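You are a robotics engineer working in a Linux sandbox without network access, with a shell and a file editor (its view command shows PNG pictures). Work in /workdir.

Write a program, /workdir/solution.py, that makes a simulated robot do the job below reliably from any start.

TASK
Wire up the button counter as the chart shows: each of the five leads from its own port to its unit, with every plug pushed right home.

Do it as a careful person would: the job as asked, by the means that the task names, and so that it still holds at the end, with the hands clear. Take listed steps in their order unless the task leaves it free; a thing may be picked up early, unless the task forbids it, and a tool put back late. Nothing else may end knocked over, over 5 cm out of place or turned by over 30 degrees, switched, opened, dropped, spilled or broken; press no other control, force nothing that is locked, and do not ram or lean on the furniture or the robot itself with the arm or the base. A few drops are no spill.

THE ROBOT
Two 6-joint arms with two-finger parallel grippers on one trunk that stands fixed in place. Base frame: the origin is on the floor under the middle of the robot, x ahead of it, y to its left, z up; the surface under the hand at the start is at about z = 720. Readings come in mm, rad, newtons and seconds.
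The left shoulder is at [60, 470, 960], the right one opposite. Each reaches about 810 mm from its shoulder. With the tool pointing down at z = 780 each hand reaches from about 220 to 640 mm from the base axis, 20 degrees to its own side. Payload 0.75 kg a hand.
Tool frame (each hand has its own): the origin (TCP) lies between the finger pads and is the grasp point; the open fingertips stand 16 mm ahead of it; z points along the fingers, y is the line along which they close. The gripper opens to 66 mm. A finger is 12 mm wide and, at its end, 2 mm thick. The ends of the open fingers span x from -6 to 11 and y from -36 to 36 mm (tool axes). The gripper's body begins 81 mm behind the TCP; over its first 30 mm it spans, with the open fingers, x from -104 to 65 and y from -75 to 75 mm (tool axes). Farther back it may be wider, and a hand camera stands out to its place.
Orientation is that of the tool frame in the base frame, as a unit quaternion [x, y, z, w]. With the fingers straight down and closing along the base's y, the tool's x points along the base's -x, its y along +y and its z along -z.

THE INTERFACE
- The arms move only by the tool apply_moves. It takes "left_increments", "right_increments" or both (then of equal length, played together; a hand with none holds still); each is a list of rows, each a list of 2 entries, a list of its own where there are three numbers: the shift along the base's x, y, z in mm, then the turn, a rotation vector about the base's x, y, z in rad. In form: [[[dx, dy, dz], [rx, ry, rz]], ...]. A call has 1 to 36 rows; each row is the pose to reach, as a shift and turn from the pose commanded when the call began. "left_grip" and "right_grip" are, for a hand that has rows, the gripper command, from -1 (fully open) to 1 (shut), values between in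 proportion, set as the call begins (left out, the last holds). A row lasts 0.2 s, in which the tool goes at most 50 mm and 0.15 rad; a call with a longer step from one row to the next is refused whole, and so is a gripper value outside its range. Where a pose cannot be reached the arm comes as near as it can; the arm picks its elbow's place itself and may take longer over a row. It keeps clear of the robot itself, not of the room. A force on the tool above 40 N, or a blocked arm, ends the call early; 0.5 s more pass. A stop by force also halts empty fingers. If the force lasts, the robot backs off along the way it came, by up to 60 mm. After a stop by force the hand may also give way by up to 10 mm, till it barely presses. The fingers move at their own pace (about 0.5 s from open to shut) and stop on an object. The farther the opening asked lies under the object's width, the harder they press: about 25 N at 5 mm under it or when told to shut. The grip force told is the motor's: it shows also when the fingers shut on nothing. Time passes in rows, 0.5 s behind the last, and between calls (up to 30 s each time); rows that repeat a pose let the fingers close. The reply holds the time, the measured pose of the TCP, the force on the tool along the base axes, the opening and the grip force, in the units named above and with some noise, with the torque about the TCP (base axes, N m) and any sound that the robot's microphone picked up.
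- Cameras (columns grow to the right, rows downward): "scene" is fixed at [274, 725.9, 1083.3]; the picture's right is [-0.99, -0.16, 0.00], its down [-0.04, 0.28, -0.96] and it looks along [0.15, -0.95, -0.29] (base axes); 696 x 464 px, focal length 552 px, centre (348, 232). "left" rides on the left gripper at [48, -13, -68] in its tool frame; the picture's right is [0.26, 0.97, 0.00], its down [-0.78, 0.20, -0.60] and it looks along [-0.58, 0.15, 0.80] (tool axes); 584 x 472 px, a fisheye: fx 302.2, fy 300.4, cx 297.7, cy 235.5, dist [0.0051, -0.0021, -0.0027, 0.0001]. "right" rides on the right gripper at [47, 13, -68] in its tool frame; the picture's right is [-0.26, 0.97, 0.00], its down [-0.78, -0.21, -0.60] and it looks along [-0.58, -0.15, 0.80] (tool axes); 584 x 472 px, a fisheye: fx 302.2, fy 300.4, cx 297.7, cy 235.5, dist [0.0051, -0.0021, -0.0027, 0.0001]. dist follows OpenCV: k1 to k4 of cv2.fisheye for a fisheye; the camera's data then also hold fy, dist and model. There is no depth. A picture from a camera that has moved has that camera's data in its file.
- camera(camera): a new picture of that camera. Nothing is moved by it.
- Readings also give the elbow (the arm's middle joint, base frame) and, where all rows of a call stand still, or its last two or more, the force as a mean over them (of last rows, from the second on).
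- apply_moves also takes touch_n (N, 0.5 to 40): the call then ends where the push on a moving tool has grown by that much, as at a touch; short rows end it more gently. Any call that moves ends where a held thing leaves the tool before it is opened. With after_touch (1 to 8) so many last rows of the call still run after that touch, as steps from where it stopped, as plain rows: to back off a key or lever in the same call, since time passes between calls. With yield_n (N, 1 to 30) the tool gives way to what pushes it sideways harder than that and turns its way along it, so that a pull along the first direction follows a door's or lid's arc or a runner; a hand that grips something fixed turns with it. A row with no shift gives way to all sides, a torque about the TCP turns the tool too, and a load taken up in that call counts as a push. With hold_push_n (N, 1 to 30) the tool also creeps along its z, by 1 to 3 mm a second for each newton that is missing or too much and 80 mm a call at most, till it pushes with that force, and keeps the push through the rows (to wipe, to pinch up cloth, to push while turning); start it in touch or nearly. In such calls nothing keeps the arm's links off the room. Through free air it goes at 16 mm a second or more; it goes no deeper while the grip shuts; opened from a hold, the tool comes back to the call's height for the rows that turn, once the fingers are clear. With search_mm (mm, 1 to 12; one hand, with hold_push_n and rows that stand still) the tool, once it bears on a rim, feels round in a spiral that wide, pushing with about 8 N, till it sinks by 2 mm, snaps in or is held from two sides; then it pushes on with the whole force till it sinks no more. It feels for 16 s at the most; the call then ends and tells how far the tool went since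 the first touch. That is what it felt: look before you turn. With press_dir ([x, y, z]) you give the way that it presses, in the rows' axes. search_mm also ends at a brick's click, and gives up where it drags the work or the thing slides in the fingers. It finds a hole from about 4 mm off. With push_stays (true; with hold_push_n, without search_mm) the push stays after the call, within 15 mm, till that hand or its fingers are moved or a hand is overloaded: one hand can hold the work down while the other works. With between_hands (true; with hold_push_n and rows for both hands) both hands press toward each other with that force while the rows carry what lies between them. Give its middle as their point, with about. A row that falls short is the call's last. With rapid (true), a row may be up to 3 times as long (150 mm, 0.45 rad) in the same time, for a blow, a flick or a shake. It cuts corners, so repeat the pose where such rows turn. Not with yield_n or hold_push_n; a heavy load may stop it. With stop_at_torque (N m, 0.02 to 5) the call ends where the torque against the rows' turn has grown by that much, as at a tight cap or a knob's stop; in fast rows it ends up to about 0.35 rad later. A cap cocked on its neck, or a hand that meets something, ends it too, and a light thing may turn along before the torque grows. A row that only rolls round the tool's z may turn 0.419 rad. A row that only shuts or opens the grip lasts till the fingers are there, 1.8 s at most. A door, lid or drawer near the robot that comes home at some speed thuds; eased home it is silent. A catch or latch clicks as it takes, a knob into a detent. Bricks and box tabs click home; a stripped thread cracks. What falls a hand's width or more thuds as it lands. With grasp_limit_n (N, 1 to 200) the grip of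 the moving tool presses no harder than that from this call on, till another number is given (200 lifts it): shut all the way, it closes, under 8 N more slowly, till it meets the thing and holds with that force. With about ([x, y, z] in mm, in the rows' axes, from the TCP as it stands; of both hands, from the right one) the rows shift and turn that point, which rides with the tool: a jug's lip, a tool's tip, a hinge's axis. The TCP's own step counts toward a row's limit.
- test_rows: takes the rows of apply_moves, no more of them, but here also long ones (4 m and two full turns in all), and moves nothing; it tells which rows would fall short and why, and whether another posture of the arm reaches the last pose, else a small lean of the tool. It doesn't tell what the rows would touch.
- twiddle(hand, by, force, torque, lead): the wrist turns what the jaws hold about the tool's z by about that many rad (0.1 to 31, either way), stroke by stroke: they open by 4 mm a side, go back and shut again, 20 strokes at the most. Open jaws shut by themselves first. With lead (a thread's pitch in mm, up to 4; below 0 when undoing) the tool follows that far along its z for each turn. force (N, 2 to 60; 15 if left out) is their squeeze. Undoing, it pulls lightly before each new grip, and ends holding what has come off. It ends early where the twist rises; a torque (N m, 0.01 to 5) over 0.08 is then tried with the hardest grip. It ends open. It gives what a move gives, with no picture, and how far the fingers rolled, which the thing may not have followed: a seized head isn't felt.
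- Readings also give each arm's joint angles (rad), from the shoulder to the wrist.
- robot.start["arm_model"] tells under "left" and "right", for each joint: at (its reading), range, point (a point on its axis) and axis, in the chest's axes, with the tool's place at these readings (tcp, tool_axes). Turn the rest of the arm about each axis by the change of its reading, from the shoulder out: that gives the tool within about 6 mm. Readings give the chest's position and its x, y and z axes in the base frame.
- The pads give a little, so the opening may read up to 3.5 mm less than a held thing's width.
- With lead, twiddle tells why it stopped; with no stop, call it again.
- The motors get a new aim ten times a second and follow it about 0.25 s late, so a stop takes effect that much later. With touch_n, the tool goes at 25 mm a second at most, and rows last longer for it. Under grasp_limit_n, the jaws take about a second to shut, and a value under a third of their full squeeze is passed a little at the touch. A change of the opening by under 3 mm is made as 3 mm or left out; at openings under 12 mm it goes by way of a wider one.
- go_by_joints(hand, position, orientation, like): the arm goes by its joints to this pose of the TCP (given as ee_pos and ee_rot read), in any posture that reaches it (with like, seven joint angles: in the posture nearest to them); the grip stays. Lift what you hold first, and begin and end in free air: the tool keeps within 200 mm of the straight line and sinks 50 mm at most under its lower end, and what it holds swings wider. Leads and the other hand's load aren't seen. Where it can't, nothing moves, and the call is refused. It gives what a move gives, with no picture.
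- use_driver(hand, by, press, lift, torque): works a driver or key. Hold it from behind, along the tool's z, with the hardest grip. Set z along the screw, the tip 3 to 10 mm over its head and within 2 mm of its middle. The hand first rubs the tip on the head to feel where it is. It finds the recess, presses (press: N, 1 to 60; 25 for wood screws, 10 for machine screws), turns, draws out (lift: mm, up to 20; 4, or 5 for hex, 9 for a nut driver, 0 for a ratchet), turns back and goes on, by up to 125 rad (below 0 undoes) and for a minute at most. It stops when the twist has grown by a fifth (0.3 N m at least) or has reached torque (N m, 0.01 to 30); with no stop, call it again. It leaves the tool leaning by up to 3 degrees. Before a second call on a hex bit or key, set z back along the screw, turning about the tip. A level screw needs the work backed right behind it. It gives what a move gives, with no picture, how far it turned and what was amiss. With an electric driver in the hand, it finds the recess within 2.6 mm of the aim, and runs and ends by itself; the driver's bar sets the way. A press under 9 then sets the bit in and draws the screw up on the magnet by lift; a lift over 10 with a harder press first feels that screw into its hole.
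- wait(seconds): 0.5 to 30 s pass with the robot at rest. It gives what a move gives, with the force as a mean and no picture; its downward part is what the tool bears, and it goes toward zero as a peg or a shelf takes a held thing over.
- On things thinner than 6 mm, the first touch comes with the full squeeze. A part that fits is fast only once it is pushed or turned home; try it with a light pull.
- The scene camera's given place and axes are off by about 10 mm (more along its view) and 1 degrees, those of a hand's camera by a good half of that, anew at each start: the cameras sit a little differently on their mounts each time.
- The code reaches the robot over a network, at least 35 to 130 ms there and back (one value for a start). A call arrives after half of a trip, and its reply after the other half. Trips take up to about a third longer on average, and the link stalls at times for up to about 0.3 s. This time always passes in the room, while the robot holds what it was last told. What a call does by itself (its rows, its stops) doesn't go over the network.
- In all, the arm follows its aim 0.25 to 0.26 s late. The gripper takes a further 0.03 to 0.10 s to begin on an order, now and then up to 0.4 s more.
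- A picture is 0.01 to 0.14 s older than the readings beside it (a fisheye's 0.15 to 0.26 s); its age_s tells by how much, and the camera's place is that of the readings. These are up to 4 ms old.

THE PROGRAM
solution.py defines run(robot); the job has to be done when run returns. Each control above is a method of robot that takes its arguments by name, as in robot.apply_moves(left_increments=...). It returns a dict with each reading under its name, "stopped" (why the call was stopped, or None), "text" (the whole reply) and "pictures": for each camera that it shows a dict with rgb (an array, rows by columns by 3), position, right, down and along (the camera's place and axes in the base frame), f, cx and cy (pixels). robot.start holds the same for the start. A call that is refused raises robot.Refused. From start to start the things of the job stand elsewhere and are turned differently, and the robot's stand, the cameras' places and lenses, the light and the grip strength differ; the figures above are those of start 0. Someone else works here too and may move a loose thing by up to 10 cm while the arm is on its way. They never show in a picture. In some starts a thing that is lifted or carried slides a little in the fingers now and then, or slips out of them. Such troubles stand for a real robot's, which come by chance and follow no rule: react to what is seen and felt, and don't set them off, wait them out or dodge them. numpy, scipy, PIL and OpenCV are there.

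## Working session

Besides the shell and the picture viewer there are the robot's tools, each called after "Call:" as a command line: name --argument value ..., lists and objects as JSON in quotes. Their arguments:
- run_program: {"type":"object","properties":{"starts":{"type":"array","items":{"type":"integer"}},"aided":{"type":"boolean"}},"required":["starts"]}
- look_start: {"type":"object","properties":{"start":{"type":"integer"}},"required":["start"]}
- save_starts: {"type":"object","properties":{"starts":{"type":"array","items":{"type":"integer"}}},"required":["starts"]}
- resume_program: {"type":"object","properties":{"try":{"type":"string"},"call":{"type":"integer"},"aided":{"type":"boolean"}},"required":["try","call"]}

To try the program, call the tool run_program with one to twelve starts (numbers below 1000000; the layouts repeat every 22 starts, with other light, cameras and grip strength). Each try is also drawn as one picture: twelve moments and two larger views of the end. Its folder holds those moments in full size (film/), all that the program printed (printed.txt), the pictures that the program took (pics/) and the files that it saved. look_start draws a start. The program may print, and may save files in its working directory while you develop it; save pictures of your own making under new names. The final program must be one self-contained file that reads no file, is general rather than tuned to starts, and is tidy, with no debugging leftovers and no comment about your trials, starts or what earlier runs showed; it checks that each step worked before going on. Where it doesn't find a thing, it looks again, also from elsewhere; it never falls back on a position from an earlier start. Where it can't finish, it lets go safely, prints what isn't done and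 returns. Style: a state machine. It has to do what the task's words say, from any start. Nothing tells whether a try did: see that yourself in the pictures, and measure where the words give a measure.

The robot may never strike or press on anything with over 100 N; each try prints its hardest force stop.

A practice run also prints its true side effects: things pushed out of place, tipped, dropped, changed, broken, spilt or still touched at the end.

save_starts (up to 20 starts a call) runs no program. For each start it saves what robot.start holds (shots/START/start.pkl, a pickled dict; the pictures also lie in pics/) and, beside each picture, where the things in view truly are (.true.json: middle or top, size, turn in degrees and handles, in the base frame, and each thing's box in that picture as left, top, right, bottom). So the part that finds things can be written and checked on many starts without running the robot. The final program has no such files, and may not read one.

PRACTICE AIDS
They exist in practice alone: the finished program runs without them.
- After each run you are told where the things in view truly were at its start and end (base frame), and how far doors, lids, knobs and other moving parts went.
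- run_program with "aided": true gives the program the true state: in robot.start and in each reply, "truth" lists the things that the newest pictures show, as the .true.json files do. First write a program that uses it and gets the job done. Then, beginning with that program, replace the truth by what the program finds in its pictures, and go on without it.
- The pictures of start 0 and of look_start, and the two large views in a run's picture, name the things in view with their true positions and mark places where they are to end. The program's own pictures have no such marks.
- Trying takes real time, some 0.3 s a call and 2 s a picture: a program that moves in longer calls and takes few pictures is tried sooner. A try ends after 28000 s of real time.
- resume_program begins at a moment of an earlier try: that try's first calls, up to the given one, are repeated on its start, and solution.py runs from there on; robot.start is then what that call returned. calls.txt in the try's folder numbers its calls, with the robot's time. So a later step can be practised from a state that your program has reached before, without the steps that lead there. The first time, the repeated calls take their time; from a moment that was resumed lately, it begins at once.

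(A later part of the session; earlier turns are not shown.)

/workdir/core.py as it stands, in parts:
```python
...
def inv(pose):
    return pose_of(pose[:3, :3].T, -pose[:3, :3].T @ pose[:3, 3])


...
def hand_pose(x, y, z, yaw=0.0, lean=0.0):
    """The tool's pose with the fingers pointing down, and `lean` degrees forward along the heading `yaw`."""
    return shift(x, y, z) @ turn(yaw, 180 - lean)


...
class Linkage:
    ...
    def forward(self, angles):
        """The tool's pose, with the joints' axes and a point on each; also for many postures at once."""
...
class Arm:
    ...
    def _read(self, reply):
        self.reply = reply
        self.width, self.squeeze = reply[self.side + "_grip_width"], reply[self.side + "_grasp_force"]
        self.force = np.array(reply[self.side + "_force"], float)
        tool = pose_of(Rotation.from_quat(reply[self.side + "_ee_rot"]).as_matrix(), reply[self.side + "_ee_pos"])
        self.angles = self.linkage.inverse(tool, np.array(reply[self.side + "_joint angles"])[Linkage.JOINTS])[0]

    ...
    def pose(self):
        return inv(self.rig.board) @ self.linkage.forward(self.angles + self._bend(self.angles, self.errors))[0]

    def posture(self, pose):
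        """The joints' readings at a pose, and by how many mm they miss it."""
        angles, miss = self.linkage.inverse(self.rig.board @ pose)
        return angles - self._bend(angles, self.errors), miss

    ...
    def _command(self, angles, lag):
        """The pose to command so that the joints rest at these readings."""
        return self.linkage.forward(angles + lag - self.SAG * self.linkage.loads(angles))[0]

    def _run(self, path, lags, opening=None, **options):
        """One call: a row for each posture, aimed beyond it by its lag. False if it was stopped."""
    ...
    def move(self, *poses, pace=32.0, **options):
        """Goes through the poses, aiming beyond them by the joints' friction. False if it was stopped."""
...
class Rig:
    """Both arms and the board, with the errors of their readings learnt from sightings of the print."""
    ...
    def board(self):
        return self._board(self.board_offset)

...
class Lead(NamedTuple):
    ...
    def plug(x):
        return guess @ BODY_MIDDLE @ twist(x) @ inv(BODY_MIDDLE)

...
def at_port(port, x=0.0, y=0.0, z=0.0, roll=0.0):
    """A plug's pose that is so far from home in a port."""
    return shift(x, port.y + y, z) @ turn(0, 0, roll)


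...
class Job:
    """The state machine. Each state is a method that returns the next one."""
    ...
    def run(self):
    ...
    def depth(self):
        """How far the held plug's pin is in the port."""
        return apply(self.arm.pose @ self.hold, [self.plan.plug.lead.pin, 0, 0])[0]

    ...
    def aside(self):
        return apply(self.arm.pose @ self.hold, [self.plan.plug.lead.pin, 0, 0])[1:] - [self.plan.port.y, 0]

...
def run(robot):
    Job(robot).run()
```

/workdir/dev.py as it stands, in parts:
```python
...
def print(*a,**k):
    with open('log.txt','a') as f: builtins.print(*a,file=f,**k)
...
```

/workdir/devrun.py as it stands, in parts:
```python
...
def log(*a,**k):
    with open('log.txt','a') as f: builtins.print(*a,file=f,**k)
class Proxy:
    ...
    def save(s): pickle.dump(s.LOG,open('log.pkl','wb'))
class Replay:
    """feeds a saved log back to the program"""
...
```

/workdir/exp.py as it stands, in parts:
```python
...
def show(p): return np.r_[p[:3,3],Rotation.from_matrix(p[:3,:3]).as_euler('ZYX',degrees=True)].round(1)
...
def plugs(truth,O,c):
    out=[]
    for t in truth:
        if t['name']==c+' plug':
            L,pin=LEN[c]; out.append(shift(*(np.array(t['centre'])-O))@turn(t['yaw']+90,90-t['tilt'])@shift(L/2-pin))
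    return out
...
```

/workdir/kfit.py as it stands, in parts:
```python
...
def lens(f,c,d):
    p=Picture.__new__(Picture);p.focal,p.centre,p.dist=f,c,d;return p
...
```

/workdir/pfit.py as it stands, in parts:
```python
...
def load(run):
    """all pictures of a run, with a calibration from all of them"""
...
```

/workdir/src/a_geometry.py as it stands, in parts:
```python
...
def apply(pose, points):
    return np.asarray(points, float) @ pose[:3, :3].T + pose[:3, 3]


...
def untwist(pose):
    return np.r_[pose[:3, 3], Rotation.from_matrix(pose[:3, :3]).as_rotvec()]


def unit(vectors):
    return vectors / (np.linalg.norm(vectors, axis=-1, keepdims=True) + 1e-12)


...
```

```bash
cd /workdir && awk '/^ 388 enter/{f=1} f{print} /^ 436 release/{exit}' runs/016_start17/log.txt | grep -v '^      call' | cut -c1-170; python3 - <<'E'
import pickle
L=pickle.load(open('/workdir/runs/016_start17/log.pkl','rb'))
for n in (311,312,337,398):
    print(n,L[n][0],len(L[n][1].get('right_increments',[])),L[n][2]['text'][:1500]); print()
E
```

```text
 388 enter    -> push 
      F 13 from 8.2 [-1.6  2. ] to 10.1 [-1.3  2.9] err [ 0.9 -0.9  2.9 -0.7 -4.3] [-18.1  -5.   -0.2]  
      F 17 from 10.1 [-1.3  2.9] to 10.4 [-1.2  2.6] err [ 1.2 -0.8  2.6 -1.  -3.9] [-26.   -7.4   0.7]  
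      F 21 from 10.4 [-1.2  2.6] to 10.2 [-1.3  2.5] err [ 1.  -0.9  2.5 -0.8 -3.7] [-2.6 -2.5  2.2]   the arm was blocked; the comm
      F 25 from 10.2 [-1.3  2.5] to 10.5 [-1.3  2.6] err [ 0.3 -0.3  2.6 -0.  -3.8] [-2.6 -2.5  0.9]   the arm was blocked; the comm
      F 29 from 10.5 [-1.3  2.6] to 10.4 [-1.2  2.3] err [ 0.2 -0.2  2.3 -0.1 -3.6] [-2.7 -3.3  0.6]   the arm was blocked; the comm
      F 33 from 10.4 [-1.2  2.3] to 10.6 [-1.   2.2] err [ 0.4 -0.   2.2 -0.2 -3.6] [-2.4 -2.5  1.3]   the arm was blocked; the comm
      F 35 from 10.6 [-1.   2.2] to 10.9 [-1.1  2.2] err [ 0.7 -0.1  2.2 -0.3 -3.6] [-2.5 -2.4  0.6]   the arm was blocked; the comm
      F 35 from 10.9 [-1.1  2.2] to 11.2 [-0.7  1.9] err [ 1.   0.3  1.3 -0.3 -2.6] [-1.4 -2.4  1.4]   the arm was blocked; the comm
 394 push     -> release 
      gap FEEDER 20.6 [-19.7  40.   -0.4   0.   -1.    0. ]
 402 release  -> <lambda> 
 407 reseat   -> push 
      F 13 from 10.5 [1.3 0.5] to 17.5 [-0.3  3.1] err [ 0.2 -0.3  2.2 -0.4 -1.5] [-11.7   0.2  -5.1]  
      F 17 from 17.5 [-0.3  3.1] to 18.0 [0.2 3.3] err [ 0.7  0.2  3.  -0.2 -2.2] [-25.3  -7.4  -1.6]  
      F 21 from 18.0 [0.2 3.3] to 20.0 [0.3 2.6] err [ 0.7  0.9  1.8  0.8 -1.1] [-25.1  -4.   -2.7]  
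      F 25 from 20.0 [0.3 2.6] to 20.4 [0.2 2.7] err [ 0.1  0.9  2.8  0.9 -1.2] [-0.1 -1.1  2.2]   the arm was blocked; the comm
      F 29 from 20.4 [0.2 2.7] to 20.5 [0.1 2.4] err [ 0.2  0.7  2.6  0.9 -1. ] [-1.8 -3.8  2.1]   the arm was blocked; the comm
      F 33 from 20.5 [0.1 2.4] to 20.6 [-0.1  2.4] err [ 0.3  0.5  2.6  0.5 -0.9] [-2.6 -4.2  1.5]   the arm was blocked; the comm
      F 35 from 20.6 [-0.1  2.4] to 20.9 [0.1 2.3] err [ 0.6  0.7  2.4  0.7 -0.9] [-1.6 -2.6  1.2]   the arm was blocked; the comm
      F 35 from 20.9 [0.1 2.3] to 21.0 [0.1 2.3] err [ 0.7  0.7  2.4  0.6 -0.7] [-2.8 -3.   2.1]   the arm was blocked; the comm
 411 push     -> release 
      gap FEEDER 10.0 [-9.7 39.9  0.4 -1.   1.   0. ]
 419 release  -> <lambda> 
 424 reseat   -> push 
      F 13 from 20.8 [0.  0.7] to 21.0 [0.7 0.3] err [ 0.7  0.7  0.4  0.2 -0.9] [-14.3  -1.8  -0.5]  
      F 17 from 21.0 [0.7 0.3] to 21.2 [0.7 0.4] err [ 0.9  0.7  0.5 -0.  -0.9] [-17.7  -0.4  -4.1]  
      F 21 from 21.2 [0.7 0.4] to 21.3 [0.8 0.4] err [ 1.   0.8  0.5 -0.  -0.9] [-21.1   0.4  -4.8]  
      F 25 from 21.3 [0.8 0.4] to 21.1 [0.4 0.7] err [ 0.8  0.4  0.8 -0.  -1. ] [-2.4 -1.2  1.6]   the arm was blocked; the comm
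      F 29 from 21.1 [0.4 0.7] to 21.2 [0.4 0.8] err [ 0.9  0.4  0.9 -0.1 -1. ] [-2.9 -2.5  2.6]   the arm was blocked; the comm
      F 33 from 21.2 [0.4 0.8] to 21.2 [0.5 0.8] err [ 0.9  0.5  0.9 -0.1 -1. ] [-2.6 -3.1  1.6]   the arm was blocked; the comm
      F 35 from 21.2 [0.5 0.8] to 21.3 [0.6 0.7] err [ 1.   0.6  0.8 -0.1 -0.9] [-0.8 -2.5  2.2]   the arm was blocked; the comm
      F 35 from 21.3 [0.6 0.7] to 21.3 [0.5 0.7] err [ 1.   1.2  0.8  0.8 -0.8] [-2.7 -2.7  2.5]   the arm was blocked; the comm
 428 push     -> release 
      gap FEEDER 9.6 [-9.7 39.9  0.4 -1.   1.   0. ]
 436 release  -> <lambda> 
311 apply_moves 3 time: 433.1
left_ee_pos: [274.2, 417.7, 937.3]
left_ee_rot: [-0.03, 0.998, -0.005, 0.049]
left_force: [2.2, -2.2, 0.6]
left_torque: [0.01, 0.02, 0.04]
left_grip_width: 65.8
left_grasp_force: 0.1
left_joint angles: [0.257, -0.438, 0.0, 2.424, -0.021, 1.059, 0.326]
left_elbow: [-10.8, 488.9, 1257.0]
right_ee_pos: [246.8, -372.9, 769.4]
right_ee_rot: [0.697, 0.701, -0.118, 0.097]
right_force: [0.1, 0.9, 1.7]
right_torque: [-0.05, 0.07, -0.03]
right_grip_width: 23.0
right_grasp_force: 0.0
right_joint angles: [0.684, 0.25, 0.0, 2.492, -0.361, 0.651, 2.566]
right_elbow: [162.1, -386.9, 1236.0]
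right hand out of reach, approached as far as the arm can: row 1 (row 1: the arm would meet the robot's body; short by 6.0 mm and 0.0 rad)
right joints allow a turn about the tool's z of: [0.349, -2.793]
chest position: [-0.1, 0.1, 960.0]
chest axes: [[1.0, 0.0, 0.0], [0.0, 1.0, 0.0], [0.0, 0.0, 1.0]]
stops so far: 4, the hardest at 40 N

312 apply_moves 3 time: 434.0
left_ee_pos: [274.2, 417.7, 937.2]
left_ee_rot: [-0.03, 0.998, -0.005, 0.049]
left_force: [1.5, -0.2, 0.4]
left_torque: [0.01, 0.01, 0.05]
left_grip_width: 65.8
left_grasp_force: 0.1
left_joint angles: [0.257, -0.438, 0.0, 2.424, -0.021, 1.059, 0.326]
left_elbow: [-10.8, 488.9, 1257.0]
right_ee_pos: [246.7, -373.0, 769.4]
right_ee_rot: [0.697, 0.701, -0.118, 0.097]
right_force: [0.0, 0.7, 1.3]
right_torque: [-0.06, 0.05, -0.01]
right_grip_width: 23.0
right_grasp_force: 0.1
right_joint angles: [0.684, 0.25, 0.0, 2.492, -0.361, 0.651, 2.566]
right_elbow: [162.1, -386.9, 1236.0]
right hand out of reach, approached as far as the arm can: row 1 (row 1: the arm would meet the robot's body; short by 17.0 mm and 0.017 rad)
right joints allow a turn about the tool's z of: [0.349, -2.793]
chest position: [-0.1, 0.1, 960.0]
chest axes: [[1.0, 0.0, 0.0], [0.0, 1.0, 0.0], [0.0, 0.0, 1.0]]
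stops so far: 4, the hardest at 40 N

337 apply_moves 3 time: 468.1
left_ee_pos: [273.7, 418.5, 936.9]
left_ee_rot: [-0.031, 0.998, -0.005, 0.049]
left_force: [0.8, -1.5, 0.7]
left_torque: [0.04, 0.01, -0.01]
left_grip_width: 65.8
left_grasp_force: 0.0
left_joint angles: [0.255, -0.442, 0.0, 2.428, -0.021, 1.059, 0.325]
left_elbow: [-12.0, 488.9, 1257.0]
right_ee_pos: [476.6, 18.0, 778.1]
right_ee_rot: [0.036, 0.967, 0.138, 0.211]
right_force: [-2.1, -2.7, 1.3]
right_torque: [0.02, -0.04, -0.07]
right_grip_width: 11.9
right_grasp_force: 25.5
right_joint angles: [0.92, 0.962, 0.0, 1.059, -0.295, 0.663, 1.185]
right_elbow: [230.1, -247.0, 1083.1]
right joints allow a turn about the tool's z of: [1.745, -4.189]
chest position: [0.0, 0.1, 960.0]
chest axes: [[1.0, -0.0001, 0.0], [0.0001, 1.0, 0.0], [0.0, 0.0, 1.0]]
stops so far: 5, the hardest at 40 N
stopped in row 3 (right hand): the arm was blocked; the commanded pose is now the measured one

398 apply_moves 6 time: 556.8
left_ee_pos: [273.7, 418.8, 936.9]
left_ee_rot: [-0.031, 0.998, -0.004, 0.05]
left_force: [0.1, 0.4, -1.2]
left_torque: [0.04, 0.0, 0.02]
left_grip_width: 65.8
left_grasp_force: 0.0
left_joint angles: [0.253, -0.442, 0.0, 2.428, -0.021, 1.059, 0.323]
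left_elbow: [-12.0, 488.9, 1257.0]
right_ee_pos: [461.3, -21.4, 782.6]
right_ee_rot: [0.033, 0.98, 0.14, 0.136]
right_force: [-2.6, -2.5, 0.9]
right_torque: [0.01, -0.12, -0.05]
right_grip_width: 12.1
right_grasp_force: 26.4
right_joint angles: [0.852, 0.846, 0.0, 1.237, -0.049, 0.667, 0.951]
right_elbow: [233.9, -271.1, 1113.8]
right joints allow a turn about the tool's z of: [2.094, -4.014]
chest position: [0.0, 0.1, 960.0]
chest axes: [[1.0, 0.0, 0.0], [0.0, 1.0, 0.0], [0.0, 0.0, 1.0]]
stops so far: 19, the hardest at 40 N
stopped in row 6 (right hand): the arm was blocked; the commanded pose is now the measured one
```

```bash
cd /workdir && cp core.py tmp/core016.py && cat > state.py <<'E'
"""replays a run offline up to a call and pickles what the job knows then"""
import sys,pickle; sys.path.insert(0,'/workdir')
import core; from core import *; from devrun import Replay
class Stop(Exception): pass
def snap(run,calls):
    r=Replay(run); j=Job(r); out={}
    base=Replay.__getattr__
    class R(Replay):
        def __getattr__(s,name):
            f=base(s,name)
            def call(**k):
                if s.n in calls:
                    j.rig.robot=None
                    for a in j.rig.arms: a.lens.tints={}
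                    pickle.dump(j,open(f'/workdir/tmp/state_{run}_{s.n}.pkl','wb')); j.rig.robot=s
                    if s.n==max(calls): raise Stop
                return f(**k)
            return call
    r.__class__=R
    try: j.run()
    except Stop: pass
if __name__=='__main__': snap(sys.argv[1],[int(x) for x in sys.argv[2:]])
E
time python3 state.py 016_start17 271 394 428; ls -la tmp/state*
```

```text
-rw-r--r-- 1 agent agent 54112428 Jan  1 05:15 tmp/state_016_start17_271.pkl
-rw-r--r-- 1 agent agent 54123550 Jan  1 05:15 tmp/state_016_start17_394.pkl
-rw-r--r-- 1 agent agent 54127446 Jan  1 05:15 tmp/state_016_start17_428.pkl
real	0m35.922s
user	0m39.882s
sys	0m0.890s
```

```bash
cd /workdir && cat > rs.py <<'E'
import sys; sys.path.insert(0,'/workdir')
from exp import *
import pickle
def load(robot,name):
    r=Proxy(robot); j=pickle.load(open(f'/workdir/tmp/state_{name}.pkl','rb')); j.rig.robot=r
    b=j.rig.board[:3,3]; O=np.array([496.7+50*round((b[0]-497)/50),50*round(b[1]/50),765.5])
    def rep(tag):
        a=j.arm; T=plugs(r.truth,O,j.plan.plug.lead.colour) if r.truth else []
        T=show(min(T,key=lambda Q:np.linalg.norm(Q[:3,3]-a.pose[:3,3]))) if T else ''
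        ex=[x for x in a.reply['text'].split('\n') if not x.startswith(('left','right_','right j','chest','time','stops')) and x]
        log('%-22s'%tag,'t %.1f d %.1f'%(a.reply['time'],j.depth()),j.aside().round(1),'true',T,'F',a.force,'w',a.width,' | '.join(ex)[:260])
    return r,j,rep
def wind(j,F,depth=None,aside=(0,0),roll=0):
    a=j.arm; pose=at_port(j.plan.port,(j.depth()+1 if depth is None else depth)-j.plan.plug.lead.pin,*aside,j.roll+roll)@inv(j.hold)
    q=a.posture(pose)[0]; _,ax,pt=a.linkage.forward(q)
    F=np.array([F,0,0]) if np.isscalar(F) else np.array(F,float)
    tau=np.cross(ax,apply(j.rig.board,[0,j.plan.port.y,0])-pt)@(j.rig.board[:3,:3]@F)/1000
    return np.array([q,tau/a.STIFFNESS])
def play(j,states,**k):
    return j.arm._run(*np.array(states).swapaxes(0,1),**k)
E
cat > solution.py <<'E'
import sys; sys.path.insert(0,'/workdir')
from rs import *
def run(robot):
    r,j,rep=load(robot,'016_start17_428'); a=j.arm
    try:
        rep('start')
        play(j,[wind(j,F) for F in (4,8,12,12)]); rep('12')
        s=[wind(j,F) for F in np.arange(12.5,30,0.5)]
        log('lags',s[0][1],s[-1][1],[np.linalg.norm((a._command(*x)-a._command(x[0],0*x[1]))[:3,3]).round(0) for x in s])
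        play(j,s); rep('slow ramp')
        for F in (15,22,30):
            a._read(r.apply_moves(right_increments=[[[0,0,0],[0,0,0]]]*15,hold_push_n=F,press_dir=[1,0,0])); rep('hold_push %d'%F)
    except Exception: log(traceback.format_exc())
    r.save()
E
```

```text
(no output)
```

Call:
resume_program --try "016_start17" --call 428 --aided true

```text
start 17: the program ran to its end; ended at 613 s after 5 calls; force stops 4, the hardest at 40 N; side effects: count red lead b is still touched; picture: runs/017_start17/film.png
truly, at the start (base frame, mm): blue lead middle [380.0, 24.0, 722.0]; blue plug middle [380.0, 210.0, 726.0], turned 0.0 degrees; blue plug middle [380.0, -162.0, 726.0], turned 180.0 degrees; red lead middle [305.0, -79.0, 722.0]; red plug middle [319.0, 195.0, 726.0], turned -3.0 degrees; red plug middle [291.0, -353.0, 726.0], turned 177.0 degrees; black lead middle [239.0, -76.0, 722.0]; black plug middle [223.0, 227.0, 726.0], turned 3.0 degrees; black plug middle [255.0, -379.0, 726.0], turned -177.0 degrees; green lead middle [369.0, -238.0, 722.0]; green plug middle [366.0, 6.0, 726.0], turned 1.0 degrees; green plug middle [372.0, -481.0, 726.0], turned -179.0 degrees; yellow lead middle [443.0, -84.0, 722.0]; yellow plug middle [462.0, 91.0, 726.0], turned -6.0 degrees; yellow plug middle [423.0, -259.0, 726.0], turned 174.0 degrees
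truly, at the end (base frame, mm): blue lead middle [384.0, 88.0, 746.0]; blue plug middle [483.0, 145.0, 766.0], turned -90.0 degrees; blue plug middle [481.0, 30.0, 767.0], turned -91.0 degrees; red lead middle [359.0, 145.0, 740.0]; red plug middle [491.0, 295.0, 766.0], turned -90.0 degrees; red plug middle [481.0, -10.0, 766.0], turned -91.0 degrees; black lead middle [239.0, -76.0, 722.0]; black plug middle [223.0, 227.0, 726.0], turned 3.0 degrees; black plug middle [255.0, -379.0, 726.0], turned -177.0 degrees; green lead middle [367.0, -199.0, 738.0]; green plug middle [480.0, -90.0, 766.0], turned -91.0 degrees; green plug middle [480.0, -318.0, 766.0], turned -90.0 degrees; yellow lead middle [443.0, -84.0, 722.0]; yellow plug middle [462.0, 91.0, 726.0], turned -6.0 degrees; yellow plug middle [423.0, -259.0, 726.0], turned 174.0 degrees; new sieve middle [337.0, 440.0, 733.0], turned -90.0 degrees
```

```bash
cd /workdir; d=$(ls -d runs/* | tail -1); echo $d; cat $d/log.txt | cut -c1-420
```

```text
runs/017_start17
start                  t 599.8 d 20.8 [0.  0.7] true [-9.7 40.   0.5  0.   0.   0. ] F [-3.8 -4.   3.3] w 12.1 
12                     t 601.2 d 21.3 [0.7 0.4] true [-9.7 40.   0.4  0.   1.   0. ] F [-11.    1.   -0.6] w 12.1 
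lags [-0.08 -0.01 -0.01 -0.02 -0.02  0.  ] [-0.18 -0.02 -0.03 -0.05 -0.05  0.  ] [np.float64(52.0), np.float64(54.0), np.float64(56.0), np.float64(58.0), np.float64(60.0), np.float64(62.0), np.float64(64.0), np.float64(66.0), np.float64(69.0), np.float64(71.0), np.float64(73.0), np.float64(75.0), np.float64(77.0), np.float64(79.0), np.float64(81.0), np.float64(83.0), np.float64(85.0), np.float64(87.0), np.float64(89.
slow ramp              t 606.1 d 21.2 [0.5 0.5] true [-9.7 40.   0.4  0.   1.   0. ] F [-2.7 -2.   1.9] w 11.9 stopped in row 22 (right hand): the arm was blocked; the commanded pose is now the measured one
hold_push 15           t 609.7 d 21.9 [ 2.1 -3.2] true [-9.7 39.9  0.6 -1.  -1.  -0. ] F [-20.4 -17.4  13.7] w 12.1 
hold_push 22           t 610.8 d 21.8 [ 1.9 -3.6] true [-9.7 39.9  0.6 -1.  -1.  -0. ] F [0.4 0.2 4.5] w 12.1 stopped in row 3 (right hand): the force on the tool passed its limit at 40 N (the readings are from after the stop); the commanded pose is now the measured one
hold_push 30           t 612.5 d 22.8 [ 2.7 -6.3] true [-9.7 39.9  0.6 -1.  -1.  -0. ] F [2.4 1.3 4. ] w 12.1 stopped in row 6 (right hand): the force on the tool passed its limit at 40 N (the readings are from after the stop); the commanded pose is now the measured one
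```

```bash
cd /workdir && cat > solution.py <<'E'
import sys; sys.path.insert(0,'/workdir')
from rs import *
def ramp(j,F,n=5,**k):
    a=j.arm; return list(np.linspace([a.angles,a.lag],wind(j,F,**k),n+1)[1:])
def run(robot):
    r,j,rep=load(robot,'016_start17_428'); a=j.arm
    def back():
        play(j,ramp(j,0)+[wind(j,0)])
        for i in range(6):
            if j.depth()<22: break
            play(j,ramp(j,-10-3*i,depth=j.depth()-3)+[wind(j,-10-3*i,depth=j.depth()-3)]); rep('   pull %d'%(10+3*i))
        play(j,ramp(j,0)+[wind(j,0)]); rep('   back')
    try:
        play(j,ramp(j,20)+[wind(j,20)]*8); rep('20 still')
        play(j,[wind(j,[20,0,z]) for z in (3,6,3,-3,-6,-3)*2+(0,)]); rep('20 z-wiggle')
        play(j,[wind(j,20,roll=z) for z in (3,6,3,-3,-6,-3)*2+(0,)]); rep('20 roll-wiggle')
        back()
        for F in ([23,3,0],[26,6,0],[29,9,0]):
            play(j,ramp(j,F)+[wind(j,F)]*4); rep(str(F))
            if j.depth()>25: break
            play(j,[wind(j,np.add(F,[0,0,z])) for z in (3,6,3,-3,-6,-3)*2+(0,)]); rep('  z-wiggle')
            if j.depth()>25: break
            play(j,[wind(j,F,roll=z) for z in (3,6,3,-3,-6,-3)*2+(0,)]); rep('  roll-wiggle')
            if j.depth()>25: break
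        back()
        play(j,ramp(j,18)+[wind(j,18)]*2); rep('18')
        s0,s1=wind(j,0),wind(j,10); d=unit((a._command(*s1)-a._command(*s0))[:3,3]); log('dir',d)
        for F in (15,17,19):
            a._read(r.apply_moves(right_increments=[[[0,0,0],[0,0,0]]]*12,hold_push_n=F,press_dir=d.tolist(),push_stays=True)); rep('hold_push %d'%F)
    except Exception: log(traceback.format_exc())
    r.save()
E
```

```text
(no output)
```

Call:
resume_program --try "016_start17" --call 428 --aided true

```text
start 17: the program ran to its end; ended at 655 s after 25 calls; force stops 0; side effects: count red lead b is still touched; picture: runs/018_start17/film.png
truly, at the start (base frame, mm): blue lead middle [380.0, 24.0, 722.0]; blue plug middle [380.0, 210.0, 726.0], turned 0.0 degrees; blue plug middle [380.0, -162.0, 726.0], turned 180.0 degrees; red lead middle [305.0, -79.0, 722.0]; red plug middle [319.0, 195.0, 726.0], turned -3.0 degrees; red plug middle [291.0, -353.0, 726.0], turned 177.0 degrees; black lead middle [239.0, -76.0, 722.0]; black plug middle [223.0, 227.0, 726.0], turned 3.0 degrees; black plug middle [255.0, -379.0, 726.0], turned -177.0 degrees; green lead middle [369.0, -238.0, 722.0]; green plug middle [366.0, 6.0, 726.0], turned 1.0 degrees; green plug middle [372.0, -481.0, 726.0], turned -179.0 degrees; yellow lead middle [443.0, -84.0, 722.0]; yellow plug middle [462.0, 91.0, 726.0], turned -6.0 degrees; yellow plug middle [423.0, -259.0, 726.0], turned 174.0 degrees
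truly, at the end (base frame, mm): blue lead middle [384.0, 88.0, 745.0]; blue plug middle [483.0, 145.0, 766.0], turned -90.0 degrees; blue plug middle [481.0, 30.0, 766.0], turned -91.0 degrees; red lead middle [360.0, 144.0, 741.0]; red plug middle [491.0, 295.0, 766.0], turned -90.0 degrees; red plug middle [482.0, -11.0, 766.0], turned -89.0 degrees; black lead middle [239.0, -76.0, 722.0]; black plug middle [223.0, 227.0, 726.0], turned 3.0 degrees; black plug middle [255.0, -379.0, 726.0], turned -177.0 degrees; green lead middle [367.0, -199.0, 738.0]; green plug middle [480.0, -90.0, 766.0], turned -91.0 degrees; green plug middle [480.0, -318.0, 766.0], turned -90.0 degrees; yellow lead middle [443.0, -84.0, 722.0]; yellow plug middle [462.0, 91.0, 726.0], turned -6.0 degrees; new sieve middle [337.0, 440.0, 733.0], turned -90.0 degrees; grader lid middle [407.0, 650.0, 844.0], turned -90.0 degrees
```

```bash
cd /workdir; d=$(ls -d runs/* | tail -1); echo $d; cat $d/log.txt | cut -c1-260
```

```text
runs/018_start17
20 still               t 603.0 d 21.6 [0.8 0.5] true [-9.7 40.   0.4  0.   1.   0. ] F [-19.5   1.2  -2.6] w 11.9 
20 z-wiggle            t 606.2 d 23.2 [0.8 0.6] true [-7.7 40.   0.4  0.   1.   0. ] F [-18.3   2.3  -4.6] w 11.9 
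20 roll-wiggle         t 609.5 d 32.0 [0.6 1.1] true [ 0.3 40.   0.5  0.   0.   0. ] F [-10.9   8.4  -0.7] w 11.9 heard: snap
   pull 10             t 613.1 d 31.2 [0.  1.4] true [ 0.3 40.   0.4  0.   1.   0. ] F [16.7  6.7  1. ] w 11.9 
   pull 13             t 614.9 d 30.9 [-0.1  1.4] true [ 0.3 40.   0.4  0.   1.   0. ] F [19.3  6.1  0.6] w 11.9 
   pull 16             t 616.8 d 28.4 [-0.2  0.9] true [-2.7 40.   0.5  0.   0.   0. ] F [17.4  1.9  2.7] w 11.9 
   pull 19             t 618.6 d 22.5 [ 0.5 -0.3] true [-7.7 40.   0.6  0.  -1.   0. ] F [19.3  0.6  3.4] w 11.9 
   pull 22             t 620.7 d 16.7 [ 1.  -1.6] true [-13.7  40.   -0.3   0.   -2.    0. ] F [ 2.4  3.8 -2.2] w 11.9 stopped in row 6 (right hand): the arm was blocked; the commanded pose is now the measured one
   back                t 622.5 d 16.7 [ 1.1 -1.5] true [-13.7  40.   -0.3   0.   -2.    0. ] F [ 2.2  3.3 -6.2] w 11.9 
[23, 3, 0]             t 624.9 d 21.7 [1.4 1.4] true [-9.7 39.9  0.4 -1.   1.   0. ] F [-19.1   0.5 -10.2] w 11.9 
  z-wiggle             t 628.3 d 21.9 [1.3 1.4] true [-9.7 39.9  1.4 -1.   1.   0. ] F [-27.1  -7.6 -11.7] w 11.9 
  roll-wiggle          t 631.6 d 33.3 [0.6 2.3] true [ 0.3 39.9  0.5 -1.   0.   0. ] F [-11.9   6.5  -5.1] w 12.1 
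   pull 10             t 635.2 d 32.4 [-0.3  2.3] true [ 0.3 40.   0.4  0.   1.   0. ] F [14.1  5.  -6.6] w 11.9 
   pull 13             t 637.0 d 32.2 [-0.4  2.4] true [ 0.3 40.   0.4  0.   1.   0. ] F [15.5  2.4 -7.5] w 11.9 
   pull 16             t 638.8 d 32.0 [-0.4  2.7] true [ 0.3 40.   0.4  0.   1.   0. ] F [20.1  5.  -5.6] w 11.9 
   pull 19             t 640.7 d 31.3 [-0.3  2.6] true [-0.7 40.   0.4  0.   1.   0. ] F [20.4  2.1 -5.6] w 11.9 
   pull 22             t 642.5 d 23.2 [0.6 1.5] true [-8.7 39.9  0.5 -1.   0.   0. ] F [17.3 -1.8  0. ] w 12.1 
   pull 25             t 644.0 d 17.4 [ 1.4 -0. ] true [-14.7  40.9  -0.4  -1.   -1.   -0. ] F [ 1.9  2.5 -1.7] w 12.1 stopped in row 5 (right hand): the arm was blocked; the commanded pose is now the measured one
   back                t 645.8 d 17.5 [ 1.5 -0. ] true [-14.7  40.9  -0.3  -1.   -2.    0. ] F [ 1.7  2.5 -2.2] w 12.1 
18                     t 647.8 d 23.1 [0.8 2.1] true [-9.7 39.9  0.5 -1.   0.   0. ] F [-14.9   3.4  -7.1] w 11.9 
dir [ 0.81 -0.54  0.23]
hold_push 15           t 650.8 d 23.9 [0.7 2. ] true [-8.7 40.   1.4  0.   1.   0. ] F [-24.8  -3.9 -13.2] w 11.9 
hold_push 17           t 652.2 d 23.7 [0.5 1.9] true [-8.7 40.   1.4  0.   1.   0. ] F [-0.4 -1.4 -1. ] w 11.9 stopped in row 4 (right hand): the arm was blocked; the commanded pose is now the measured one
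hold_push 19           t 655.2 d 23.8 [ 3.7 -1.1] true [-8.7 39.1  0.4  1.   1.  -0. ] F [-20.3  -5.   -4.6] w 12.2 
```

```bash
cd /workdir && python3 state.py 016_start17 226 && cat > solution.py <<'E'
import sys; sys.path.insert(0,'/workdir')
from rs import *
def ramp(j,F,n=5,**k):
    a=j.arm; return list(np.linspace([a.angles,a.lag],wind(j,F,**k),n+1)[1:])
def run(robot):
    r,j,rep=load(robot,'016_start17_226'); a=j.arm
    def back():
        for i in range(6):
            if j.depth()<4.5: break
            play(j,ramp(j,-8-3*i,depth=j.depth()-1)+[wind(j,-8-3*i,depth=j.depth()-1)])
        rep('   pulled %d'%(8+3*i)); play(j,ramp(j,0)+[wind(j,0)]); rep('   back')
    ang=np.radians(np.arange(45,361,45))
    ways={'z':lambda F:[wind(j,[F,0,6*np.sin(t)]) for t in ang],
          'circle':lambda F:[wind(j,[F,4*np.sin(t)*np.sin(t/2)**0.3 if t<6.2 else 0,6*np.sin(t-np.pi/2)*(t<6.2)]) for t in ang],
          'roll3':lambda F:[wind(j,F,roll=3*np.sin(t)) for t in ang],
          'still':lambda F:[wind(j,F) for t in ang[:4]]}
    try:
        rep('start')
        for name in ('z','roll3','circle','still'):
            for F in (10,13,16,19,22,25):
                play(j,ramp(j,F,2)+ways[name](F)); rep('%s %d'%(name,F))
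                if a.reply.get('heard') or j.depth()>10: break
            back()
    except Exception: log(traceback.format_exc())
    r.save()
E
```

```text
(no output)
```

Call:
resume_program --try "016_start17" --call 226 --aided true

```text
start 17: the program ran to its end; ended at 388 s after 31 calls; force stops 0; side effects: count green lead a is still touched; picture: runs/019_start17/film.png
truly, at the start (base frame, mm): blue lead middle [380.0, 24.0, 722.0]; blue plug middle [380.0, 210.0, 726.0], turned 0.0 degrees; blue plug middle [380.0, -162.0, 726.0], turned 180.0 degrees; red lead middle [305.0, -79.0, 722.0]; red plug middle [319.0, 195.0, 726.0], turned -3.0 degrees; red plug middle [291.0, -353.0, 726.0], turned 177.0 degrees; black lead middle [239.0, -76.0, 722.0]; black plug middle [223.0, 227.0, 726.0], turned 3.0 degrees; black plug middle [255.0, -379.0, 726.0], turned -177.0 degrees; green lead middle [369.0, -238.0, 722.0]; green plug middle [366.0, 6.0, 726.0], turned 1.0 degrees; green plug middle [372.0, -481.0, 726.0], turned -179.0 degrees; yellow lead middle [443.0, -84.0, 722.0]; yellow plug middle [462.0, 91.0, 726.0], turned -6.0 degrees; yellow plug middle [423.0, -259.0, 726.0], turned 174.0 degrees
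truly, at the end (base frame, mm): blue lead middle [370.0, 38.0, 734.0]; blue plug middle [483.0, 145.0, 766.0], turned -90.0 degrees; blue plug middle [356.0, -137.0, 727.0], turned -170.0 degrees; red lead middle [297.0, -78.0, 722.0]; red plug middle [319.0, 194.0, 726.0], turned -3.0 degrees; red plug middle [292.0, -351.0, 726.0], turned -177.0 degrees; black lead middle [239.0, -76.0, 722.0]; black plug middle [223.0, 227.0, 726.0], turned 3.0 degrees; black plug middle [255.0, -379.0, 726.0], turned -177.0 degrees; green lead middle [362.0, -199.0, 740.0]; green plug middle [461.0, -83.0, 774.0], turned -89.0 degrees; green plug middle [480.0, -318.0, 766.0], turned -90.0 degrees; yellow lead middle [443.0, -84.0, 722.0]; yellow plug middle [462.0, 91.0, 726.0], turned -6.0 degrees; yellow plug middle [423.0, -259.0, 726.0], turned 174.0 degrees; new sieve middle [337.0, 440.0, 733.0], turned -90.0 degrees
```

```bash
cd /workdir; d=$(ls -d runs/* | tail -1); echo $d; cat $d/log.txt | cut -c1-200
```

```text
runs/019_start17
start                  t 318.8 d 4.5 [-0.5  1.1] true [ -5.2 -39.7   1.3   1.    4.    0. ] F [-15.7  -6.1   3.9] w 16.0 
z 10                   t 321.5 d 4.6 [-0.6  1. ] true [ -5.2 -39.7   1.3   1.    4.    0. ] F [-14.1  -3.8  -1.5] w 16.0 
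z 13                   t 324.1 d 4.9 [-0.5  1. ] true [ -5.2 -40.    1.3   0.    4.    0. ] F [-17.6  -5.1   0.4] w 16.0 
z 16                   t 326.8 d 5.6 [-0.3  1.2] true [ -4.2 -39.7   1.3   1.    4.    0. ] F [-20.5  -5.    0.3] w 16.0 
z 19                   t 329.4 d 6.0 [-0.2  1.4] true [ -4.3 -40.    1.1   0.    5.    0. ] F [-24.3  -4.3   0.3] w 16.0 
z 22                   t 332.0 d 6.4 [0.  1.5] true [ -4.3 -40.    1.1   0.    5.    0. ] F [-26.7  -2.8   0. ] w 16.0 
z 25                   t 334.6 d 6.9 [0.1 1.9] true [ -4.3 -40.    1.8   0.    6.    0. ] F [-27.9  -1.5   1.4] w 16.0 
   pulled 20           t 341.9 d -41.5 [33.1 -7.6] true [-51.3  -6.9  -7.2   4.    6.   -0. ] F [0.  1.9 1.7] w 16.0 
   back                t 343.7 d -41.9 [ 2.9 -4.7] true [-52.2 -36.7  -4.7   1.    4.    0. ] F [ 3.7  5.  -2.7] w 16.0 
roll3 10               t 346.4 d -16.6 [-11.1   7.6] true [-27.2 -50.3   6.9  -1.    2.   -0. ] F [ 3.1  3.4 -3. ] w 16.0 
roll3 13               t 349.0 d 1.6 [-4.8  9.4] true [ -9.2 -44.3   8.9  -1.    2.   -0. ] F [-3.9  3.7  1. ] w 16.0 
roll3 16               t 351.6 d 3.2 [5.2 4.2] true [ -9.2 -35.    5.2   0.    1.    0. ] F [-14.1   3.1   4. ] w 16.0 
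roll3 19               t 354.2 d 4.9 [5.3 4. ] true [ -9.2 -35.    5.5   0.    0.    0. ] F [-18.1   2.    3.5] w 16.0 
roll3 22               t 356.9 d 7.3 [5.3 5.8] true [ -9.3 -35.    6.1   0.    5.    0. ] F [-21.2   2.2   4.6] w 16.0 
roll3 25               t 358.2 d 7.6 [3.8 7.1] true [ -9.2 -36.    7.9   0.    2.    0. ] F [-2.9 -5.1  1.8] w 16.0 stopped in row 4 (right hand): the arm was blocked; the commanded pose is now the me
   pulled 11           t 360.1 d -7.2 [18.5  8.8] true [-23.2 -21.7   9.6   1.    3.    0. ] F [-1.  -2.   0.5] w 16.0 
   back                t 361.9 d -3.7 [9.1 5.6] true [-20.2 -30.7   5.9   1.    2.    0. ] F [ 3.5  5.4 -2.1] w 16.0 
circle 10              t 364.5 d 8.0 [2.2 9.6] true [ -9.2 -37.   10.2   0.    1.    0. ] F [-6.5  0.9 -2.4] w 16.0 
circle 13              t 367.1 d 8.2 [ 6.1 11.7] true [ -9.2 -34.   12.9   0.    2.    0. ] F [-22.2  -5.7  -1.1] w 16.0 
circle 16              t 369.8 d 8.4 [ 6.5 11.7] true [ -9.2 -33.   12.9   0.    2.    0. ] F [-24.   -5.7   2.1] w 16.0 
circle 19              t 372.4 d 8.3 [ 6.7 11.8] true [ -9.2 -33.   12.9   0.    2.    0. ] F [-27.7  -6.5   3. ] w 16.0 
circle 22              t 374.9 d 7.8 [ 7.1 12. ] true [ -9.2 -32.   12.6   0.    3.    0. ] F [-0.5 -0.6 -0.2] w 16.0 stopped in row 10 (right hand): the arm was blocked; the commanded pose is now the
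circle 25              t 377.2 d 9.7 [ 8.1 12.5] true [ -9.3 -31.   12.8   0.    6.    0. ] F [ 0.3 -0.2  0.5] w 16.0 stopped in row 9 (right hand): the arm was blocked; the commanded pose is now the 
   pulled 11           t 379.0 d -4.1 [18.8 10.5] true [-22.3 -21.7  10.8   1.    6.    0. ] F [ 1.4  1.5 -0.3] w 16.0 
   back                t 380.8 d -0.5 [6.9 7.4] true [-19.3 -32.7   7.8   1.    6.    0. ] F [ 3.9  6.  -2.7] w 16.0 
still 10               t 382.6 d 9.7 [-2.1  8.8] true [ -9.3 -42.    9.1   0.    5.    0. ] F [-8.5 -1.2 -3.8] w 16.0 
still 13               t 384.4 d 10.3 [-0.7 10.8] true [ -8.3 -41.   11.8   0.    6.    0. ] F [-25.3 -11.7   1. ] w 16.0 
   pulled 11           t 386.3 d -4.2 [17.8 11.9] true [-23.3 -22.4  12.8   2.    6.    0. ] F [-0.9 -1.2  0.7] w 16.0 
   back                t 388.1 d -0.7 [6.7 6.5] true [-19.3 -32.7   6.8   1.    6.    0. ] F [ 4.3  5.4 -3. ] w 16.0 
```

```bash
cd /workdir && cat >> rs.py <<'E'
def shake(j,F,offsets,ahead=1.0,gain=0.85):
    """offsets: (y,z,roll) per row"""
    a=j.arm; d=j.depth()+ahead; S=np.array([wind(j,F,depth=d,aside=o[:2],roll=o[2]) for o in offsets])
    ch=np.diff(np.vstack([a.angles,S[:,0]]),axis=0); way=np.zeros(6)
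    for i in range(len(S)):
        way=np.where(np.abs(ch[i])>0.05*a.PLAY,np.sign(ch[i]),way); S[i,1]+=gain*way*a.PLAY
    n=int(np.abs((S[0]-[a.angles,a.lag]).sum(0)).max()/0.05)
    return play(j,list(np.linspace([a.angles,a.lag],S[0],n+2)[1:-1])+list(S))
E
cat > solution.py <<'E'
import sys; sys.path.insert(0,'/workdir')
from rs import *
def run(robot):
    r,j,rep=load(robot,'016_start17_226'); a=j.arm
    try:
        rep('start')
        for F in (10,13,16,19,22,25):
            for z in (-2,2,-2):
                shake(j,F,[(0,z,0)]*2); rep('%d z %d'%(F,z))
                if a.reply.get('heard') or j.depth()>10: break
            if a.reply.get('heard') or j.depth()>10: break
    except Exception: log(traceback.format_exc())
    r.save()
E
```

```text
(no output)
```

Call:
resume_program --try "016_start17" --call 226 --aided true

```text
start 17: the program ran to its end; ended at 329 s after 10 calls; force stops 0; side effects: count green lead a is still touched; picture: runs/020_start17/film.png
truly, at the start (base frame, mm): blue lead middle [380.0, 24.0, 722.0]; blue plug middle [380.0, 210.0, 726.0], turned 0.0 degrees; blue plug middle [380.0, -162.0, 726.0], turned 180.0 degrees; red lead middle [305.0, -79.0, 722.0]; red plug middle [319.0, 195.0, 726.0], turned -3.0 degrees; red plug middle [291.0, -353.0, 726.0], turned 177.0 degrees; black lead middle [239.0, -76.0, 722.0]; black plug middle [223.0, 227.0, 726.0], turned 3.0 degrees; black plug middle [255.0, -379.0, 726.0], turned -177.0 degrees; green lead middle [369.0, -238.0, 722.0]; green plug middle [366.0, 6.0, 726.0], turned 1.0 degrees; green plug middle [372.0, -481.0, 726.0], turned -179.0 degrees; yellow lead middle [443.0, -84.0, 722.0]; yellow plug middle [462.0, 91.0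, 726.0], turned -6.0 degrees; yellow plug middle [423.0, -259.0, 726.0], turned 174.0 degrees
truly, at the end (base frame, mm): blue lead middle [371.0, 35.0, 735.0]; blue plug middle [483.0, 145.0, 766.0], turned -90.0 degrees; blue plug middle [336.0, -142.0, 726.0], turned 173.0 degrees; red lead middle [297.0, -78.0, 722.0]; red plug middle [319.0, 194.0, 726.0], turned -3.0 degrees; red plug middle [292.0, -351.0, 726.0], turned -177.0 degrees; black lead middle [239.0, -76.0, 722.0]; black plug middle [223.0, 227.0, 726.0], turned 3.0 degrees; black plug middle [255.0, -379.0, 726.0], turned -177.0 degrees; green lead middle [366.0, -194.0, 739.0]; green plug middle [480.0, -90.0, 767.0], turned -90.0 degrees; green plug middle [480.0, -318.0, 766.0], turned -90.0 degrees; yellow lead middle [443.0, -84.0, 722.0]; yellow plug middle [462.0, 91.0, 726.0], turned -6.0 degrees; yellow plug middle [423.0, -259.0, 726.0], turned 174.0 degrees; new sieve middle [337.0, 440.0, 733.0], turned -90.0 degrees
```

```bash
cd /workdir; d=$(ls -d runs/* | tail -1); echo $d; cat $d/log.txt | cut -c1-200
```

```text
runs/020_start17
start                  t 318.8 d 4.5 [-0.5  1.1] true [ -5.2 -39.7   1.3   1.    4.    0. ] F [-15.7  -6.1   3.9] w 16.0 
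10 z -2                t 319.9 d 5.4 [-0.3  0.8] true [ -4.2 -40.    1.3   0.    4.    0. ] F [-20.1  -8.3   4.6] w 16.0 
10 z 2                 t 320.9 d 5.3 [-0.3  0.9] true [ -4.2 -40.    1.3   0.    4.    0. ] F [-13.3  -0.9  -4.5] w 16.0 
10 z -2                t 321.9 d 5.4 [-0.4  0.9] true [ -4.2 -40.    1.3   0.    4.    0. ] F [-18.8  -7.7   3.6] w 16.0 
13 z -2                t 323.0 d 5.5 [-0.3  0.9] true [ -4.2 -40.    1.3   0.    4.    0. ] F [-23.6  -9.2   4.3] w 16.0 
13 z 2                 t 324.0 d 5.4 [-0.2  0.9] true [ -4.2 -40.    1.3   0.    4.    0. ] F [-17.1  -3.7  -3.5] w 16.0 
13 z -2                t 325.0 d 5.6 [-0.2  0.8] true [ -4.2 -40.    1.3   0.    4.    0. ] F [-21.2  -7.4   5.3] w 16.0 
16 z -2                t 326.0 d 5.9 [0.1 0.6] true [ -4.2 -40.    1.3   0.    4.    0. ] F [-22.   -4.3   5. ] w 16.0 
16 z 2                 t 327.0 d 7.7 [-0.2  1. ] true [ -2.2 -40.    0.3   0.    4.    0. ] F [-17.6  -0.8  -8.3] w 16.0 
16 z -2                t 328.0 d 8.0 [-0.2  0.9] true [ -2.2 -40.    1.3   0.    4.    0. ] F [-27.1  -9.4   4. ] w 16.0 
19 z -2                t 329.1 d 10.2 [0.  0.6] true [ -0.2 -40.    0.3   0.    4.    0. ] F [-26.8  -7.6   1.2] w 16.0 heard: snap
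```

```bash
cd /workdir && cat > solution.py <<'E'
import sys; sys.path.insert(0,'/workdir')
from exp import *
def run(robot):
    r=Proxy(robot); rig=Rig(r); out=[]
    try:
        for a in rig.arms:
            a.move(hand_pose(-200,70+a.sign*300,120,0,5))
        for a in rig.arms[:1]:
            first=a._command(a.angles,a.lag)
            for yaw in (-120,-90,-60,0,60,90,120):
              for lean in (4,18,34):
                for x in range(200,341,20):
                    T=[hand_pose(x,a.sign*y,740,yaw,lean) for y in range(-150,601,25)]
                    mid=hand_pose(330,0,850,yaw/2,10)
                    rows=[[(p[:3,3]-first[:3,3]).tolist(),untwist(p@inv(first))[3:].tolist()] for p in [mid]+T]
                    rep=r.test_rows(**{a.side+'_increments':rows})
                    out.append((a.side,yaw,lean,x,T,{k:v for k,v in rep.items() if k!='pictures'}))
    except Exception: log(traceback.format_exc())
    pickle.dump(out,open('reach.pkl','wb'))
    log(out[8][:4],out[8][5]); log(out[34][:4],out[34][5])
E
```

```text
(no output)
```

Call:
run_program --starts '[17]' --aided true

```text
start 17: the program ran to its end; ended at 24 s after 170 calls; force stops 0; side effects: none; picture: runs/021_start17/film.png
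truly, at the start (base frame, mm): blue lead middle [380.0, 24.0, 722.0]; blue plug middle [380.0, 210.0, 726.0], turned 0.0 degrees; blue plug middle [380.0, -162.0, 726.0], turned 180.0 degrees; red lead middle [305.0, -79.0, 722.0]; red plug middle [319.0, 195.0, 726.0], turned -3.0 degrees; red plug middle [291.0, -353.0, 726.0], turned 177.0 degrees; black lead middle [239.0, -76.0, 722.0]; black plug middle [223.0, 227.0, 726.0], turned 3.0 degrees; black plug middle [255.0, -379.0, 726.0], turned -177.0 degrees; green lead middle [369.0, -238.0, 722.0]; green plug middle [366.0, 6.0, 726.0], turned 1.0 degrees; green plug middle [372.0, -481.0, 726.0], turned -179.0 degrees; yellow lead middle [443.0, -84.0, 722.0]; yellow plug middle [462.0, 91.0, 726.0], turned -6.0 degrees; yellow plug middle [423.0, -259.0, 726.0], turned 174.0 degrees
truly, at the end (base frame, mm): blue lead middle [380.0, 24.0, 722.0]; blue plug middle [380.0, 210.0, 726.0], turned 0.0 degrees; blue plug middle [380.0, -162.0, 726.0], turned 180.0 degrees; red lead middle [305.0, -79.0, 722.0]; red plug middle [319.0, 195.0, 726.0], turned -3.0 degrees; red plug middle [291.0, -353.0, 726.0], turned 177.0 degrees; black lead middle [239.0, -76.0, 722.0]; black plug middle [223.0, 227.0, 726.0], turned 3.0 degrees; black plug middle [255.0, -379.0, 726.0], turned -177.0 degrees; green lead middle [369.0, -238.0, 722.0]; green plug middle [366.0, 6.0, 726.0], turned 1.0 degrees; green plug middle [372.0, -481.0, 726.0], turned -179.0 degrees; yellow lead middle [443.0, -84.0, 722.0]; yellow plug middle [462.0, 91.0, 726.0], turned -6.0 degrees; yellow plug middle [423.0, -259.0, 726.0], turned 174.0 degrees; new sieve middle [337.0, 440.0, 733.0], turned -90.0 degrees
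```

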